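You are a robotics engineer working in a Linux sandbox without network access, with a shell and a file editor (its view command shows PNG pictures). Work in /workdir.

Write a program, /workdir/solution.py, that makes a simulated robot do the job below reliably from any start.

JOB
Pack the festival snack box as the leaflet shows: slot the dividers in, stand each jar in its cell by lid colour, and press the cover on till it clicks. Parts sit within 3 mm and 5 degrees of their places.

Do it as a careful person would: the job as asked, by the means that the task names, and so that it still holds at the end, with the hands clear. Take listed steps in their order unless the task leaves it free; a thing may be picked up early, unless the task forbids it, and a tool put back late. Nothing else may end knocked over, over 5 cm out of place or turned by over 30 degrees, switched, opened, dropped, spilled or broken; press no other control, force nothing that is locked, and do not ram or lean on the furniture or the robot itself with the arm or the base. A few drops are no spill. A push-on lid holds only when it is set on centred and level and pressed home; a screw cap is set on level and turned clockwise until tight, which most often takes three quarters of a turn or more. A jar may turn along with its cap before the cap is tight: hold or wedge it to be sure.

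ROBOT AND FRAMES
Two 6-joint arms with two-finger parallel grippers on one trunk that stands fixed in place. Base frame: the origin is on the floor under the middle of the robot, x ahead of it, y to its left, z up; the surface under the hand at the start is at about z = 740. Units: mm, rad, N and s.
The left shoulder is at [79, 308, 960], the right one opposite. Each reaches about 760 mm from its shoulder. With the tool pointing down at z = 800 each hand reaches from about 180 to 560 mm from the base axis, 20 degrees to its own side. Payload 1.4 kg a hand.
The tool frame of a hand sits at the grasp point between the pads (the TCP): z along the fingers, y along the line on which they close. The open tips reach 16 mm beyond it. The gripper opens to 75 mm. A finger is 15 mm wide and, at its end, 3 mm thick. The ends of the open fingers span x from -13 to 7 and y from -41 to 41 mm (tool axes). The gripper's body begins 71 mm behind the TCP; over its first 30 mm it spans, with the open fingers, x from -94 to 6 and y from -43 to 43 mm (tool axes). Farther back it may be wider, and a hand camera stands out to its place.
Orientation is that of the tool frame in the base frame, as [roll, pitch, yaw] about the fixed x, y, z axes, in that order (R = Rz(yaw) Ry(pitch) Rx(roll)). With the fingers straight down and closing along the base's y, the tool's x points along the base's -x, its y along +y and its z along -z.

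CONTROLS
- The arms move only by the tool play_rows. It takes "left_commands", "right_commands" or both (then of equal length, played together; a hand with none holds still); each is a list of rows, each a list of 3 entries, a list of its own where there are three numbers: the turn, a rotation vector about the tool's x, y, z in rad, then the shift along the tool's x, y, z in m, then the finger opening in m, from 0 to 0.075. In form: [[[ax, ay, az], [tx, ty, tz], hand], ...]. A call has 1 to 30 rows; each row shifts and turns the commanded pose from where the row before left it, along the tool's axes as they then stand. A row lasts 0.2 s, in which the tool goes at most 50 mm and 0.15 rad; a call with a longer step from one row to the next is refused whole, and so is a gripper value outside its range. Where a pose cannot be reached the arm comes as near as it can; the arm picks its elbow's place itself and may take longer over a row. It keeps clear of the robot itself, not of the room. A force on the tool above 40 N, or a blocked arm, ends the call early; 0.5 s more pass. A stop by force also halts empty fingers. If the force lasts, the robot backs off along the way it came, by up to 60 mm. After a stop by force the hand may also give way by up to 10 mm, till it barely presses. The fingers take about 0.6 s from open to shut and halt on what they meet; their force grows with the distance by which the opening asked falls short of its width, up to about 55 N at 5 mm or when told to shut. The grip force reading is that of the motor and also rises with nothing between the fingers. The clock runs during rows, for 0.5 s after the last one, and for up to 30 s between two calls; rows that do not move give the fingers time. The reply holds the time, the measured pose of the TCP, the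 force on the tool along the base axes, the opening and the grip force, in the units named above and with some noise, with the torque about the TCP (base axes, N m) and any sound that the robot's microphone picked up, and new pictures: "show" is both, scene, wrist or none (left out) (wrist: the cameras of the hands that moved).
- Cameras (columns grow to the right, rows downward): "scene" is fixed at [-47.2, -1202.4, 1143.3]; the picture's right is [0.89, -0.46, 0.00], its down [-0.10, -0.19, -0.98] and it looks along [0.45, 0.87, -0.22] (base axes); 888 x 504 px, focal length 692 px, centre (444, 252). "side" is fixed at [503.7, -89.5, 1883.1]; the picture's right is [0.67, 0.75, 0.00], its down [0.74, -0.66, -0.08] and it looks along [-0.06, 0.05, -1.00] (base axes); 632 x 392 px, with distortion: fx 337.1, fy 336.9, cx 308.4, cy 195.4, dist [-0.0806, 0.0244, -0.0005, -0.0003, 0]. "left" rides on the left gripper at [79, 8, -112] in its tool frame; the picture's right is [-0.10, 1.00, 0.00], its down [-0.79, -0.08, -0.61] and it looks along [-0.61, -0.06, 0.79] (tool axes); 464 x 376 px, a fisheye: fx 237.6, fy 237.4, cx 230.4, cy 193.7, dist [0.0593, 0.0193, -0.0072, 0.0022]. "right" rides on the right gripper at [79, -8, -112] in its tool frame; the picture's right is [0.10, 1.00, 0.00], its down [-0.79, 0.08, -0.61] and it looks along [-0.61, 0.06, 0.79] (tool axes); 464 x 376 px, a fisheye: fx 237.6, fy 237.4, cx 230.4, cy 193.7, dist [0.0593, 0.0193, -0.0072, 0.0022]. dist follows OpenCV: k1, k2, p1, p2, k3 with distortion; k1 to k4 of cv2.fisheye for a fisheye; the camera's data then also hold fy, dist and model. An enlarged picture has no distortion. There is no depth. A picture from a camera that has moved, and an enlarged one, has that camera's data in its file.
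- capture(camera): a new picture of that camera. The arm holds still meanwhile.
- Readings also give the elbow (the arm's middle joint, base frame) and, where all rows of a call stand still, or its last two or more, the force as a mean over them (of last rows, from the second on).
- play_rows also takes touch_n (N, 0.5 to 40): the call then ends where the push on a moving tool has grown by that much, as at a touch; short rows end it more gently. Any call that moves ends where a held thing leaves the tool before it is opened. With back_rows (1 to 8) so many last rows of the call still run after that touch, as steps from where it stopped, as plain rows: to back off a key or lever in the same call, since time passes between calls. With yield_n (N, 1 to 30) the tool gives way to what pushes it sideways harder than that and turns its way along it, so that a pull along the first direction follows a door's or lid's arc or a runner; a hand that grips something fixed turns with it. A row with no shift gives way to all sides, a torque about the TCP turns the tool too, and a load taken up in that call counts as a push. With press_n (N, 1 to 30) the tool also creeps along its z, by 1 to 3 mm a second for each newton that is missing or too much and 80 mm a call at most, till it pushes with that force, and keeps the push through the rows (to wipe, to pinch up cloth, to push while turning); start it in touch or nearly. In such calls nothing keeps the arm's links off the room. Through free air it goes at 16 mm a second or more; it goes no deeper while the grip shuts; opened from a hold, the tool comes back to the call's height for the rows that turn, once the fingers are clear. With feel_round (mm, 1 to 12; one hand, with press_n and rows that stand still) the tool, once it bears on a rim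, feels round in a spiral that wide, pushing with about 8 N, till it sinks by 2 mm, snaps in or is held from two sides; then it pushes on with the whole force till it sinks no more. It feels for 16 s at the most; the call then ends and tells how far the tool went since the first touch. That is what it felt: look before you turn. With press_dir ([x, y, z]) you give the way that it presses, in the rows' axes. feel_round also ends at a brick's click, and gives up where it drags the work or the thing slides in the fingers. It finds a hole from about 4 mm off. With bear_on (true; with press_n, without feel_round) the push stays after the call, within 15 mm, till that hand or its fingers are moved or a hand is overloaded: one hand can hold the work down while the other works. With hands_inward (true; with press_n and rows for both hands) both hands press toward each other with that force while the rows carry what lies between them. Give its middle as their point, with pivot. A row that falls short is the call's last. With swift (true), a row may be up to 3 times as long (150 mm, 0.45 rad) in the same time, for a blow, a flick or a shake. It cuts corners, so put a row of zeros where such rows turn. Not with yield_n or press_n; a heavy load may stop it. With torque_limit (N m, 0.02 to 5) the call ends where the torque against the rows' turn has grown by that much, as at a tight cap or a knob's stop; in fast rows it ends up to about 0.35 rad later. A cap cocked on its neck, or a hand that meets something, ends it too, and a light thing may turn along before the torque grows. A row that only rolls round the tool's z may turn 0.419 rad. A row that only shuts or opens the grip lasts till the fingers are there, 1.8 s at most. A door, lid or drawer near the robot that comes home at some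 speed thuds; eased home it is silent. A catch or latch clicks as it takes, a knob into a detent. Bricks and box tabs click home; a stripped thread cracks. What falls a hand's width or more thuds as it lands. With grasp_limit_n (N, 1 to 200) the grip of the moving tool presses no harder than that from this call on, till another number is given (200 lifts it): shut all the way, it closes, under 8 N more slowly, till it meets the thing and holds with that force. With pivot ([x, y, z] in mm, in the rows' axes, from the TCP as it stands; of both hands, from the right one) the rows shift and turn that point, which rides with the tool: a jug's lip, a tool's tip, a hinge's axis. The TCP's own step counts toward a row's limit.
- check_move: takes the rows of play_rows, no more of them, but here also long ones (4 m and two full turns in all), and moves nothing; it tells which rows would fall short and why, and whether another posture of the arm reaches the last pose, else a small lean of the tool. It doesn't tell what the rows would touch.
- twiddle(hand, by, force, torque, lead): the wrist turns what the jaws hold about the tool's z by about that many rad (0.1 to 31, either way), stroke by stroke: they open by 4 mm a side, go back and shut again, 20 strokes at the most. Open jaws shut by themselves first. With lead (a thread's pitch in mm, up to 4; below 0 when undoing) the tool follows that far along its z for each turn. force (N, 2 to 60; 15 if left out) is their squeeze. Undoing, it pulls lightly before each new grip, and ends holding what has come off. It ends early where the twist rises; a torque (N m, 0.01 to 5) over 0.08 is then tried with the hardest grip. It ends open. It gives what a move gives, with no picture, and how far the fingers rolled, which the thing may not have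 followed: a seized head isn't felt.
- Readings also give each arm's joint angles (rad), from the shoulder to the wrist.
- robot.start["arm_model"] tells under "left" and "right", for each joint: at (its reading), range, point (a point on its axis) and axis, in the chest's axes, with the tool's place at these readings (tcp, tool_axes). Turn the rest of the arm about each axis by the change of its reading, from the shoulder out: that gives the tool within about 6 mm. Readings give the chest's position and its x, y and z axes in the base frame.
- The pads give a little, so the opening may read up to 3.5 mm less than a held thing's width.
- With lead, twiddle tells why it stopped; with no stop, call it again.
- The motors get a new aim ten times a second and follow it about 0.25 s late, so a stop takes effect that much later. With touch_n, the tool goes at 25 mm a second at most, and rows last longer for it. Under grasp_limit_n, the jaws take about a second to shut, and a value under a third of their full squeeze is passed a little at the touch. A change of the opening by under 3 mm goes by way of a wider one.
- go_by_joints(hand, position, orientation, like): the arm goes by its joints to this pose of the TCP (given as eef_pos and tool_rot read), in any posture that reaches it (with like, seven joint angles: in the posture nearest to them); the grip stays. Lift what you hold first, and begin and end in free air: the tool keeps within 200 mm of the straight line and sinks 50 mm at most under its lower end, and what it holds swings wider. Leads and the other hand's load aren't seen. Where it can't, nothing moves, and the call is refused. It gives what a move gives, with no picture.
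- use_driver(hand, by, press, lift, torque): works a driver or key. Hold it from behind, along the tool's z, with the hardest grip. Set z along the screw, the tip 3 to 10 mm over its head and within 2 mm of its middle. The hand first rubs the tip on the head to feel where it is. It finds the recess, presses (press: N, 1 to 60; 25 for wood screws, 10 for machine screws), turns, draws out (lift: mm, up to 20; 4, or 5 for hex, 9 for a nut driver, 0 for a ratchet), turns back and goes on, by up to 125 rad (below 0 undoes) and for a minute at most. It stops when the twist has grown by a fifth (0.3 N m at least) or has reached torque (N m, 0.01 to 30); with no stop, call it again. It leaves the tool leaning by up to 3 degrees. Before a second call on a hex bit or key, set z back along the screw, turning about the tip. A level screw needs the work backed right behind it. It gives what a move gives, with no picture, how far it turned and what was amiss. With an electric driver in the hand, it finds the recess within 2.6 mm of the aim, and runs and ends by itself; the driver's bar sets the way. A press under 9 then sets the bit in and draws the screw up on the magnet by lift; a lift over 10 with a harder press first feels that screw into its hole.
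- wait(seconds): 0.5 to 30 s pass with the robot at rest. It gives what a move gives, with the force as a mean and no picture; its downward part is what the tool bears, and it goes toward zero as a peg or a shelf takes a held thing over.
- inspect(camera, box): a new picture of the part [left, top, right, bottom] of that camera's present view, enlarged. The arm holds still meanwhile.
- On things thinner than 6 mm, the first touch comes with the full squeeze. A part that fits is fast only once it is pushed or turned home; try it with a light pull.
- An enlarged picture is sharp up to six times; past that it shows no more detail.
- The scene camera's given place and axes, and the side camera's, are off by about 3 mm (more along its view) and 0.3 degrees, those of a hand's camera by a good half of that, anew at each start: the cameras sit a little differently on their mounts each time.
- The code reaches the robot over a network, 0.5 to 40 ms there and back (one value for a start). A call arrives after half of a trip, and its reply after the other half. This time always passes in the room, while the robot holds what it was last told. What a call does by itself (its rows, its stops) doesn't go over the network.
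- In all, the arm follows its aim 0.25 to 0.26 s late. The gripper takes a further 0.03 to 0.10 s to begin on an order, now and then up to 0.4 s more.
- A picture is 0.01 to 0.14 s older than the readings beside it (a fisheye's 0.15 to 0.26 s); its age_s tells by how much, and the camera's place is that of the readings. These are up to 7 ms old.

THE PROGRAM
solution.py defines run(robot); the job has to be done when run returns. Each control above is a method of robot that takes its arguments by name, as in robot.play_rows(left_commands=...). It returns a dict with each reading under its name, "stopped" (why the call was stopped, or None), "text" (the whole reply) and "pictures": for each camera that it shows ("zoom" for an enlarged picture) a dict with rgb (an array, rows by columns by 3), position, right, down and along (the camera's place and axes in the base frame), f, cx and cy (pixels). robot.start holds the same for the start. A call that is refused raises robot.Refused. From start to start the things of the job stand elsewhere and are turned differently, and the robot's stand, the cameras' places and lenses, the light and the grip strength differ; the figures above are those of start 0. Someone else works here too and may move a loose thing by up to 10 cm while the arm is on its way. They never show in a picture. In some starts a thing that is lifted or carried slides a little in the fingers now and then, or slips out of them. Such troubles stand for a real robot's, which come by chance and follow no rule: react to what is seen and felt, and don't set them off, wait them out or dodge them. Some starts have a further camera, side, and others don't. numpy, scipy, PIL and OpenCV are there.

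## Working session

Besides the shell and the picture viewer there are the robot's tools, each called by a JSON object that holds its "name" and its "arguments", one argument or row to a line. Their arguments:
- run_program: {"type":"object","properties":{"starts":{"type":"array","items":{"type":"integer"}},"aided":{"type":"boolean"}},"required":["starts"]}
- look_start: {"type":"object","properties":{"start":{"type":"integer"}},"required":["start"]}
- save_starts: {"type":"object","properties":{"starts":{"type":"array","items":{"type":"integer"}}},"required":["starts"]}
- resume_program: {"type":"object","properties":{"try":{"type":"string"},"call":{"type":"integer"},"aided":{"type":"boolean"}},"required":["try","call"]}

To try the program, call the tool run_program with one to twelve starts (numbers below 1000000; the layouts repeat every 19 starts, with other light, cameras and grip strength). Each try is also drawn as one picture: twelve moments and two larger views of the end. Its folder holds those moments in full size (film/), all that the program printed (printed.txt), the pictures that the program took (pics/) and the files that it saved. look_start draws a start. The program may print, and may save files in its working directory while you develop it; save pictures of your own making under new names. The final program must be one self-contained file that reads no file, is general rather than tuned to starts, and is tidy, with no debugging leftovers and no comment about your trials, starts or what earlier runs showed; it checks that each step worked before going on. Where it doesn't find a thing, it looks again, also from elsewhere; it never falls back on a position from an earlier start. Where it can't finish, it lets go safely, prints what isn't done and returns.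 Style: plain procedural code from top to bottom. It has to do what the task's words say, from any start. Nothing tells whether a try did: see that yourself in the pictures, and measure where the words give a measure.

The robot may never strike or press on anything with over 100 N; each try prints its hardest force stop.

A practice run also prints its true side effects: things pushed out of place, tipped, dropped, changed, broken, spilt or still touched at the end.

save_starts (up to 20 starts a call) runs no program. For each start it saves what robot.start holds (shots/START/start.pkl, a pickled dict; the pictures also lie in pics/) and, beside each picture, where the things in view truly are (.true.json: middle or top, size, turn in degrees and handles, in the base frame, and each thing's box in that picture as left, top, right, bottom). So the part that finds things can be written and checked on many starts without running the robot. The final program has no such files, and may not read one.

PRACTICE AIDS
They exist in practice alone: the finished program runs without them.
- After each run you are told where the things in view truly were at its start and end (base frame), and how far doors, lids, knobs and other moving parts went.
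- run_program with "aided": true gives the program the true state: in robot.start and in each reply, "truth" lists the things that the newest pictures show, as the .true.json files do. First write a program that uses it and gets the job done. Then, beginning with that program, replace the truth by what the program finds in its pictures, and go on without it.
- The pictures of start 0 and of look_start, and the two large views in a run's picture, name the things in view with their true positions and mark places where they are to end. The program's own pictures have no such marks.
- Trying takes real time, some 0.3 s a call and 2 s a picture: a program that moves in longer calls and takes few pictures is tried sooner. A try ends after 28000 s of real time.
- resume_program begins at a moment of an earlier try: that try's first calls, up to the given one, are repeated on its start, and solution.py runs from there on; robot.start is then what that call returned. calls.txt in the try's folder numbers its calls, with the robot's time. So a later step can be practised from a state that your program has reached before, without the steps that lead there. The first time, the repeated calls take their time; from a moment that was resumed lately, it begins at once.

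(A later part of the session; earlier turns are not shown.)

View /workdir/my/a.png

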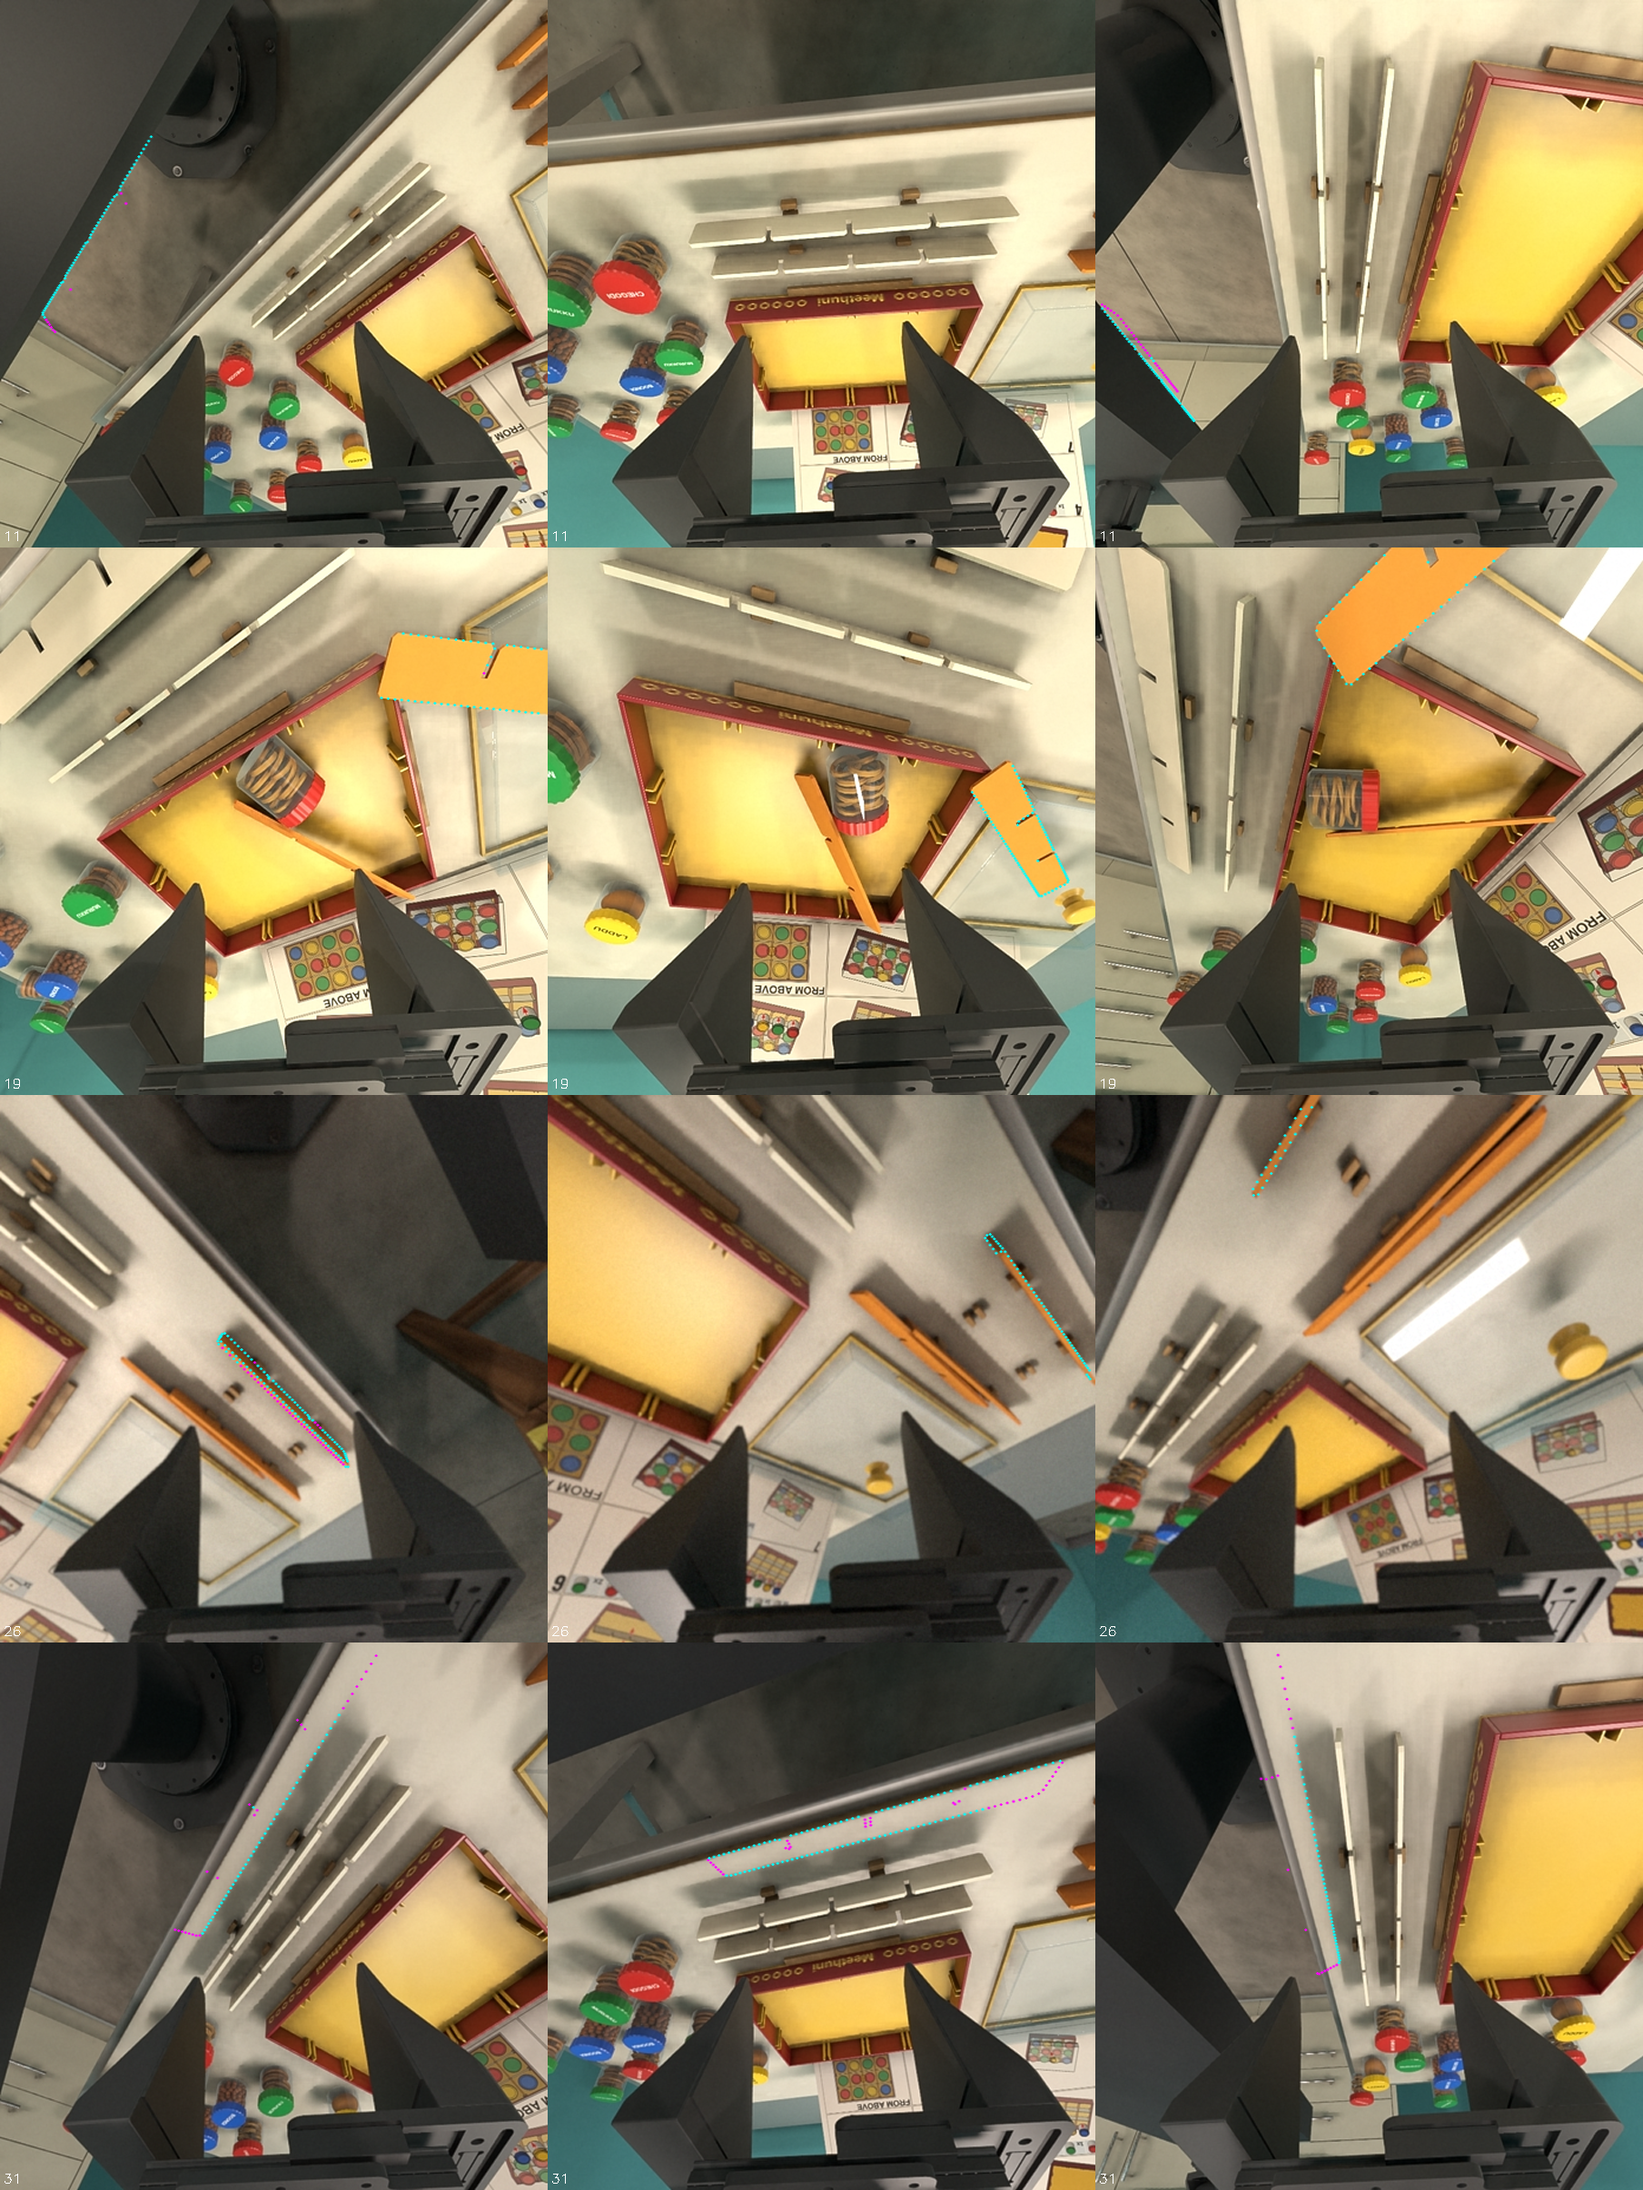

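```bash
cd /workdir; ls; wc -l src/*; cat build.sh
```

```text
build.sh
my
pics
runs
shots
solution.py
src
start0
  150 src/p1_geometry.py
  151 src/p2_shapes.py
  140 src/p3_vision.py
  187 src/p4_filter.py
  240 src/p5_motion.py
  233 src/p6_find.py
  121 src/p7_plan.py
  293 src/p8_steps.py
 1515 total
#!/bin/sh
# dev build by default; "final" strips the tracing
cd /workdir
if [ "$1" = final ]; then cat src/p*.py | grep -v '# DEV$' > solution.py; else cat src/p*.py my/dev.py $1 > solution.py; fi
python3 -c "compile(open('solution.py').read(),'s','exec')"
```

```bash
cd /workdir; cat src/p1*; cat src/p2*
```

```text
"""Packs the festival snack box: dividers, jars by lid colour, cover.

The hand cameras measure the parts by fitting their outlines. One Kalman filter holds the places of all
parts together with the errors of both arms' readings. Units are mm, rad and N.
"""
import itertools

import cv2
import numpy as np
from scipy.linalg import block_diag
from scipy.ndimage import correlate1d
from scipy.spatial import ConvexHull
from scipy.spatial.transform import Rotation

HANDS = ('left', 'right')
SIDE = {'left': 1.0, 'right': -1.0}
OTHER = {'left': 'right', 'right': 'left'}


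# ---------------------------------------------------------------- frames

def rot(v):
    return cv2.Rodrigues(np.array(v, float))[0]


def rotvec(R):
    return Rotation.from_matrix(R).as_rotvec()


def frame(R, p):
    T = np.eye(4)
    T[:3, :3], T[:3, 3] = R, p
    return T


def inv(T):
    return frame(T[:3, :3].T, -T[:3, :3].T @ T[:3, 3])


def shift(x=0.0, y=0.0, z=0.0, yaw=0.0):
    return frame(rot([0, 0, yaw]), [x, y, z])


def rolled(angle):
    return frame(rot([angle, 0, 0]), 0)


def apply(T, P):
    return np.asarray(P, float) @ T[:3, :3].T + T[:3, 3]


def twist(v):
    return frame(rot(v[3:]), v[:3])


def untwist(T):
    return np.r_[T[:3, 3], rotvec(T[:3, :3])]


def adjoint(T):
    """Carries a small shift and turn from the frame T into the frame in which T is given."""
    x, y, z = T[:3, 3]
    A = np.zeros((6, 6))
    A[:3, :3] = A[3:, 3:] = T[:3, :3]
    A[:3, 3:] = np.array([[0, -z, y], [z, 0, -x], [-y, x, 0]]) @ T[:3, :3]
    return A


def yaw_of(T):
    return np.arctan2(T[1, 0], T[0, 0])


def length(v, axis=None):
    return np.linalg.norm(v, axis=axis)


# ---------------------------------------------------------------- the arms' kinematics

SHOULDER = {hand: np.array([60.0, 300.0 * SIDE[hand], 960.0]) for hand in HANDS}
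LINKS = np.array([[0, 0, 0], [20, 0, 0], [0, 0, 264], [245, 0, 60], [0, 0, -74], [0, 0, 0]], float)
AXES = np.array([[0, 0, 1], [0, 1, 0], [0, 1, 0], [0, 1, 0], [1, 0, 0], [0, 0, 1]], float)
TOOL_DOWN = np.diag([-1.0, 1.0, -1.0])
FLANGE = frame(TOOL_DOWN, [-44, 0, -166.3])
PAD = np.array([0.0, 0.0, 8.0])       # the point between the pads that is put on a part, in the tool's frame
LONGEST_SPAN = 513.5
JOINT_RANGE = np.radians([[-100, -60, -60, -82, -80, -112], [100, 100, 65, -7, 80, 112]])


def tool_axes(heading, tilt=0.0, lean=0.0):
    """heading: the way from the camera to the fingers; tilt: fingers swung that way; lean: swung to its left."""
    return rot([0, 0, heading]) @ rot([lean, 0, 0]) @ rot([0, -tilt, 0]) @ TOOL_DOWN


def link_frames(hand, q):
    frames = [frame(np.eye(3), SHOULDER[hand])]
    for link, axis, angle in zip(LINKS, AXES, q):
        frames.append(frames[-1] @ frame(rot(axis * angle), link))
    return np.array(frames[1:] + [frames[-1] @ FLANGE])


def forward(hand, q):
    return link_frames(hand, q)[-1]


def inverse(hand, T):
    """The joint angles for a tool pose. A pose out of reach is drawn in toward the shoulder."""
    wrist = (T @ inv(FLANGE))[:3, 3] - SHOULDER[hand]
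    swing = np.arctan2(wrist[1], wrist[0])
    M = rot([0, 0, -swing]) @ T[:3, :3] @ TOOL_DOWN
    pitch, lean, roll = np.arctan2(M[0, 2], M[2, 2]), -np.arcsin(M[1, 2]), np.arctan2(M[1, 0], M[1, 1])
    out = length(wrist[:2]) - LINKS[1, 0] - LINKS[4, 2] * np.sin(pitch)
    up = wrist[2] - LINKS[4, 2] * np.cos(pitch)
    out = min(out, np.sqrt(max(LONGEST_SPAN ** 2 - up ** 2, 0)))
    span, upper, fore = np.hypot(out, up), length(LINKS[2]), length(LINKS[3])
    at_shoulder = np.arccos(np.clip((upper ** 2 + span ** 2 - fore ** 2) / (2 * upper * span), -1, 1))
    at_wrist = np.arccos(np.clip((fore ** 2 + span ** 2 - upper ** 2) / (2 * fore * span), -1, 1))
    shoulder = np.pi / 2 - np.arctan2(up, out) - at_shoulder
    forearm = at_wrist - np.arctan2(up, out) + np.arctan2(LINKS[3, 2], LINKS[3, 0])
    return np.array([swing, shoulder, forearm - shoulder, pitch - forearm, lean, roll])


def jacobian(hand, q, point=(0, 0, 0)):
    """Shift of a point of the tool and turn of the tool, in base axes, for each joint."""
    frames = link_frames(hand, q)
    axes = np.einsum('nij,nj->ni', frames[:6, :3, :3], AXES)
    return np.c_[np.cross(axes, apply(frames[-1], point) - frames[:6, :3, 3]), axes].T


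def weight_torques(hand, q):
    """Rough torques of the arm's own weight on its joints, in N m."""
    frames = link_frames(hand, q)
    centres = np.vstack([frames[2:5, :3, 3], apply(frames[5], [0, 0, -70])])
    weights = np.outer([15, 10, 5, 7], [0, 0, -0.001])
    return np.array([np.cross(centres - T[:3, 3], weights)[max(j - 2, 0):].sum(0) @ T[:3, :3] @ AXES[j]
                     for j, T in enumerate(frames[:6])])


def band(hand, q):
    """The joints stick until the command leads them by this much."""
    return np.radians([0.48, 0.38 + 0.11 * weight_torques(hand, q)[1], 1.03, 0.9, 0.78, 0.83])


def read_joints(reply, hand):
    """The joint angles of a reply, counted as above, and refined by the finer reading of the tool's place."""
    q = np.delete(np.array(reply[hand + '_joint angles'], float), 2) - np.array([0, 0, 1, 1, 1, 0]) * np.pi / 2
    q *= [-SIDE[hand], 1, 1, 1, SIDE[hand], SIDE[hand]]
    J = jacobian(hand, q)[:3]
    return q + J.T @ np.linalg.solve(J @ J.T + np.eye(3) * 140.0 ** 2, reply[hand + '_eef_pos'] - forward(hand, q)[:3, 3])


# ---------------------------------------------------------------- the parts of the kit

BOARD = 752.0                 # height given to the surface under the box; the arms are calibrated against it
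BOX = (89.5, 118.6, 33.0)     # half depth, half width, height
FLOOR = 4.0
PITCH = 58.0
CELLS = PITCH * np.array([(x, y) for x in (1, 0, -1) for y in (1.5, 0.5, -0.5, -1.5)])
JAR = (22.0, 52.0)            # radius, height
HALF_LENGTH = {'long': 115.5, 'short': 86.5}
DIVIDER_HEIGHT = 28.0
COVER = (93.8, 123.3, 37.0)
COVER_SEAT = 27.0             # height of the cover's lower edge on the closed box
KNOB_TOP = 64.0
COLOURS = ('red', 'green', 'yellow', 'blue')
WEIGHT = dict(long=0.2, short=0.15, cover=1.9, **dict.fromkeys(COLOURS, 0.45))

# Usual, lowest and highest tint (log R/G, log G/B) of each material.
PAINT = {
    'board':  ((0.03, 0.12), (-0.2, -0.2), (0.3, 0.5)),
    'ivory':  ((0.05, 0.2), (-0.15, -0.15), (0.3, 0.8)),
    'bright': ((0.05, 0.15), (-0.15, -0.15), (0.3, 0.7)),
    'maroon': ((0.95, 0.15), (0.35, -0.4), (2.6, 1.2)),
    'gold':   ((0.25, 1.0), (-0.05, 0.3), (0.55, 2.5)),
    'orange': ((0.7, 1.0), (0.3, 0.3), (1.2, 2.5)),
    'amber':  ((0.7, 1.0), (0.22, 0.3), (1.2, 2.5)),
    'red':    ((1.2, 0.0), (0.25, -0.4), (2.8, 0.5)),
    'green':  ((-0.9, 0.55), (-2.8, 0.05), (-0.15, 1.6)),
    'blue':   ((-0.6, -0.8), (-2.0, -2.0), (0.0, -0.15)),
    'yellow': ((0.2, 1.4), (-0.05, 0.35), (0.5, 3.0)),
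    'brown':  ((0.3, 0.35), (-0.3, -0.3), (1.0, 1.5)),
    'hand':   ((0.05, 0.05), (-0.3, -0.3), (0.5, 0.8)),
}
PAINT_NUMBER = {paint: number for number, paint in enumerate(PAINT)}
LIT = [PAINT_NUMBER['bright'], PAINT_NUMBER['amber']]      # the dividers' top faces, which catch the light
USUAL, LOWEST, HIGHEST = np.array(list(PAINT.values())).transpose(1, 0, 2)


def solid(points, paint, traced=True, spacing=4.0):
    """A convex piece. Its marks lie along its edges: place, direction and the normals of the two faces."""
    points = np.array(points, float)
    hull = ConvexHull(points)
    normals, marks = hull.equations[:, :3], []
    for i, neighbours in enumerate(hull.neighbors if traced else []):
        for k, j in enumerate(neighbours):
            if i < j and normals[i] @ normals[j] < 0.9999:
                a, b = points[np.delete(hull.simplices[i], k)]
                count = int(length(b - a) / spacing + 0.7)
                marks += [np.r_[a + (n + 0.5) / count * (b - a), (b - a) / length(b - a), normals[i], normals[j]]
                          for n in range(count)]
    planes = hull.equations[np.unique(hull.equations.round(4) + 0.0, axis=0, return_index=True)[1]]
    return dict(points=points, planes=planes, paint=PAINT_NUMBER[paint], marks=np.reshape(marks, (-1, 12)),
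                middle=points.mean(0), radius=length(points - points.mean(0), 1).max())


def corners(xs, ys, zs):
    return np.array(list(itertools.product(xs, ys, zs)), float)


def rings(*sizes):
    turn = np.arange(32) * np.pi / 16
    return np.vstack([np.c_[r * np.cos(turn), r * np.sin(turn), np.full(32, z)] for r, z in sizes])


def box_shape(x=BOX[0], y=BOX[1], top=BOX[2], wall=2.5, rib=4.85, deep=5.5, floor=FLOOR):
    shape = [solid(corners((-x, x), (-y, y), (0, floor)), 'gold', False)]
    for s in (-1, 1):
        shape += [solid(corners((s * x, s * (x - wall)), (-y, y), (floor, top)), 'maroon'),
                  solid(corners((-x, x), (s * y, s * (y - wall)), (floor, top)), 'maroon'),
                  solid(corners((s * x, s * (x + 10)), (-62, 62), (0, 6.5)), 'hand', False),
                  solid(corners((-54, 54), (s * y, s * (y + 10)), (0, 6.5)), 'hand', False)]
        for side in (-1, 1):
            cut = [(side * u, z) for u, z in ((1.8, floor), (rib, floor), (rib, top), (4.2, top), (1.8, top - 4))]
            shape += [solid([(s * (x - wall - d), at + u, z) for u, z in cut for d in (0, deep)], 'gold')
                      for at in (-PITCH, 0, PITCH)]
            shape += [solid([(at + u, s * (y - wall - d), z) for u, z in cut for d in (0, deep)], 'gold')
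                      for at in (-PITCH / 2, PITCH / 2)]
    return shape


def jar_shape(colour, radius=JAR[0], neck=39.6, top=JAR[1], bevel=1.5, flat=20.0):
    return [solid(rings((radius, neck), (radius, top - bevel), (flat, top)), colour),
            solid(rings((20.5, 0), (20.5, neck)), 'brown', False)]


def plate(cut, paint):
    return solid([(x, y, z) for x, z in cut for y in (-1.5, 1.5)], paint)


def long_shape(end=HALF_LENGTH['long'], top=DIVIDER_HEIGHT, mouth=3.8, bevel=2.5):
    shape = [plate([(s * x, z) for s in (-1, 1) for x, z in ((end - bevel, 0), (end, bevel), (end, 14))], 'ivory')]
    for a, b in itertools.pairwise((-2 * end, -PITCH, 0, PITCH, 2 * end)):
        cut = [(np.clip(x, -end, end), z) for u, z in ((1.8, 14), (1.8, top - 2.5), (mouth, top - 0.1), (mouth, top))
               for x in (a + u, b - u)]
        shape += [plate(cut[:6], 'ivory'), plate(cut[4:], 'bright')]
    return shape


def short_shape(end=HALF_LENGTH['short'], top=DIVIDER_HEIGHT, bevel=2.5, notch=2.0):
    shape = [plate([(x, z) for x in (-end, end) for z in (top - 0.1, top)], 'amber'),
             plate([(x, z) for x in (-end, end) for z in (14, top - 0.1)], 'orange'),
             plate([(s * (PITCH / 2 - notch), z) for s in (-1, 1) for z in (0, 14)], 'orange')]
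    cut = ((PITCH / 2 + notch, 14), (PITCH / 2 + notch, 0), (end - bevel, 0), (end, bevel), (end, 14))
    return shape + [plate([(s * x, z) for x, z in cut], 'orange') for s in (-1, 1)]


def flat_shape(shape, lit):
    """A divider that lies on its side catches the light with its broad face."""
    faces = [solid(piece['points'] * [1, 0.03, 1] + [0, y, 0], lit) for piece in shape if piece['paint'] not in LIT
             for y in (-1.5, 1.5)]
    return faces + [dict(piece, marks=piece['marks'][:0]) for piece in shape if piece['paint'] not in LIT]


def cover_shape(x=COVER[0], y=COVER[1], roof=COVER[2], top=KNOB_TOP, wall=3.2, band=4.4, head=14.9, stem=9.0, thick=9.6):
    shape = [solid(rings((stem, top - thick - 4), (head, top - thick), (head, top - 1.5), (head - 1.5, top)), 'gold', spacing=3),
             solid(rings((stem, roof + 4), (stem, top - thick - 4)), 'gold'),
             solid(rings((14, roof), (stem, roof + 4)), 'gold')]
    for s in (-1, 1):
        shape += [solid(corners((s * x, s * (x - wall)), (-y, y), (0, band)), 'gold'),
                  solid(corners((-x, x), (s * y, s * (y - wall)), (0, band)), 'gold'),
                  solid(corners((s * (x - wall), s * (x - 6)), (-58, 58), (8, 9)), 'gold')]
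    return shape


def hand_shape(gap):
    """What a hand hides in the pictures, with a margin."""
    shape = [solid(corners((-94, 8), (-58, 58), (-110, -68)), 'hand', False),
             solid(corners((-84, -4), (-40, 40), (-270, -110)), 'hand', False)]
    for s in (-1, 1):
        tip = corners((-5, 8), (s * (gap / 2 - 2), s * (gap / 2 + 5)), (18,))
        root = corners((-70, 8), (s * (gap / 2 - 1), s * (gap / 2 + 32)), (-70,))
        shape.append(solid(np.vstack([tip, root]), 'hand', False))
    return shape


SHAPES = dict(box=box_shape(), long=long_shape(), short=short_shape(), cover=cover_shape(),
              **{colour: jar_shape(colour) for colour in COLOURS})
SHAPES.update({'flat long': flat_shape(SHAPES['long'], 'bright'), 'flat short': flat_shape(SHAPES['short'], 'amber')})
# The block that each kind fills, the corners of its underside, and the pieces of it that a hand must keep off.
BLOCK = {kind: solid(corners((-x, x), (-y, y), (0, z)), 'board', False) for kind, (x, y, z) in dict(
    box=BOX, cover=COVER, **{kind: (end, 1.5, DIVIDER_HEIGHT) for kind, end in HALF_LENGTH.items()}).items()}
BLOCK.update(dict.fromkeys(COLOURS, solid(rings((JAR[0], 0), JAR)[::2], 'board', False)))
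FEET = {kind: block['points'][block['points'][:, 2] == 0] for kind, block in BLOCK.items()}
BULK = {kind: [block] for kind, block in BLOCK.items()}
BULK.update(cover=[BLOCK['cover'], SHAPES['cover'][0]],
            box=[piece for piece in SHAPES['box'] if piece['paint'] == PAINT_NUMBER['maroon']])


def shape_of(kind, T):
    return SHAPES['flat ' + kind if kind in HALF_LENGTH and T[2, 2] < 0.7 else kind]
```

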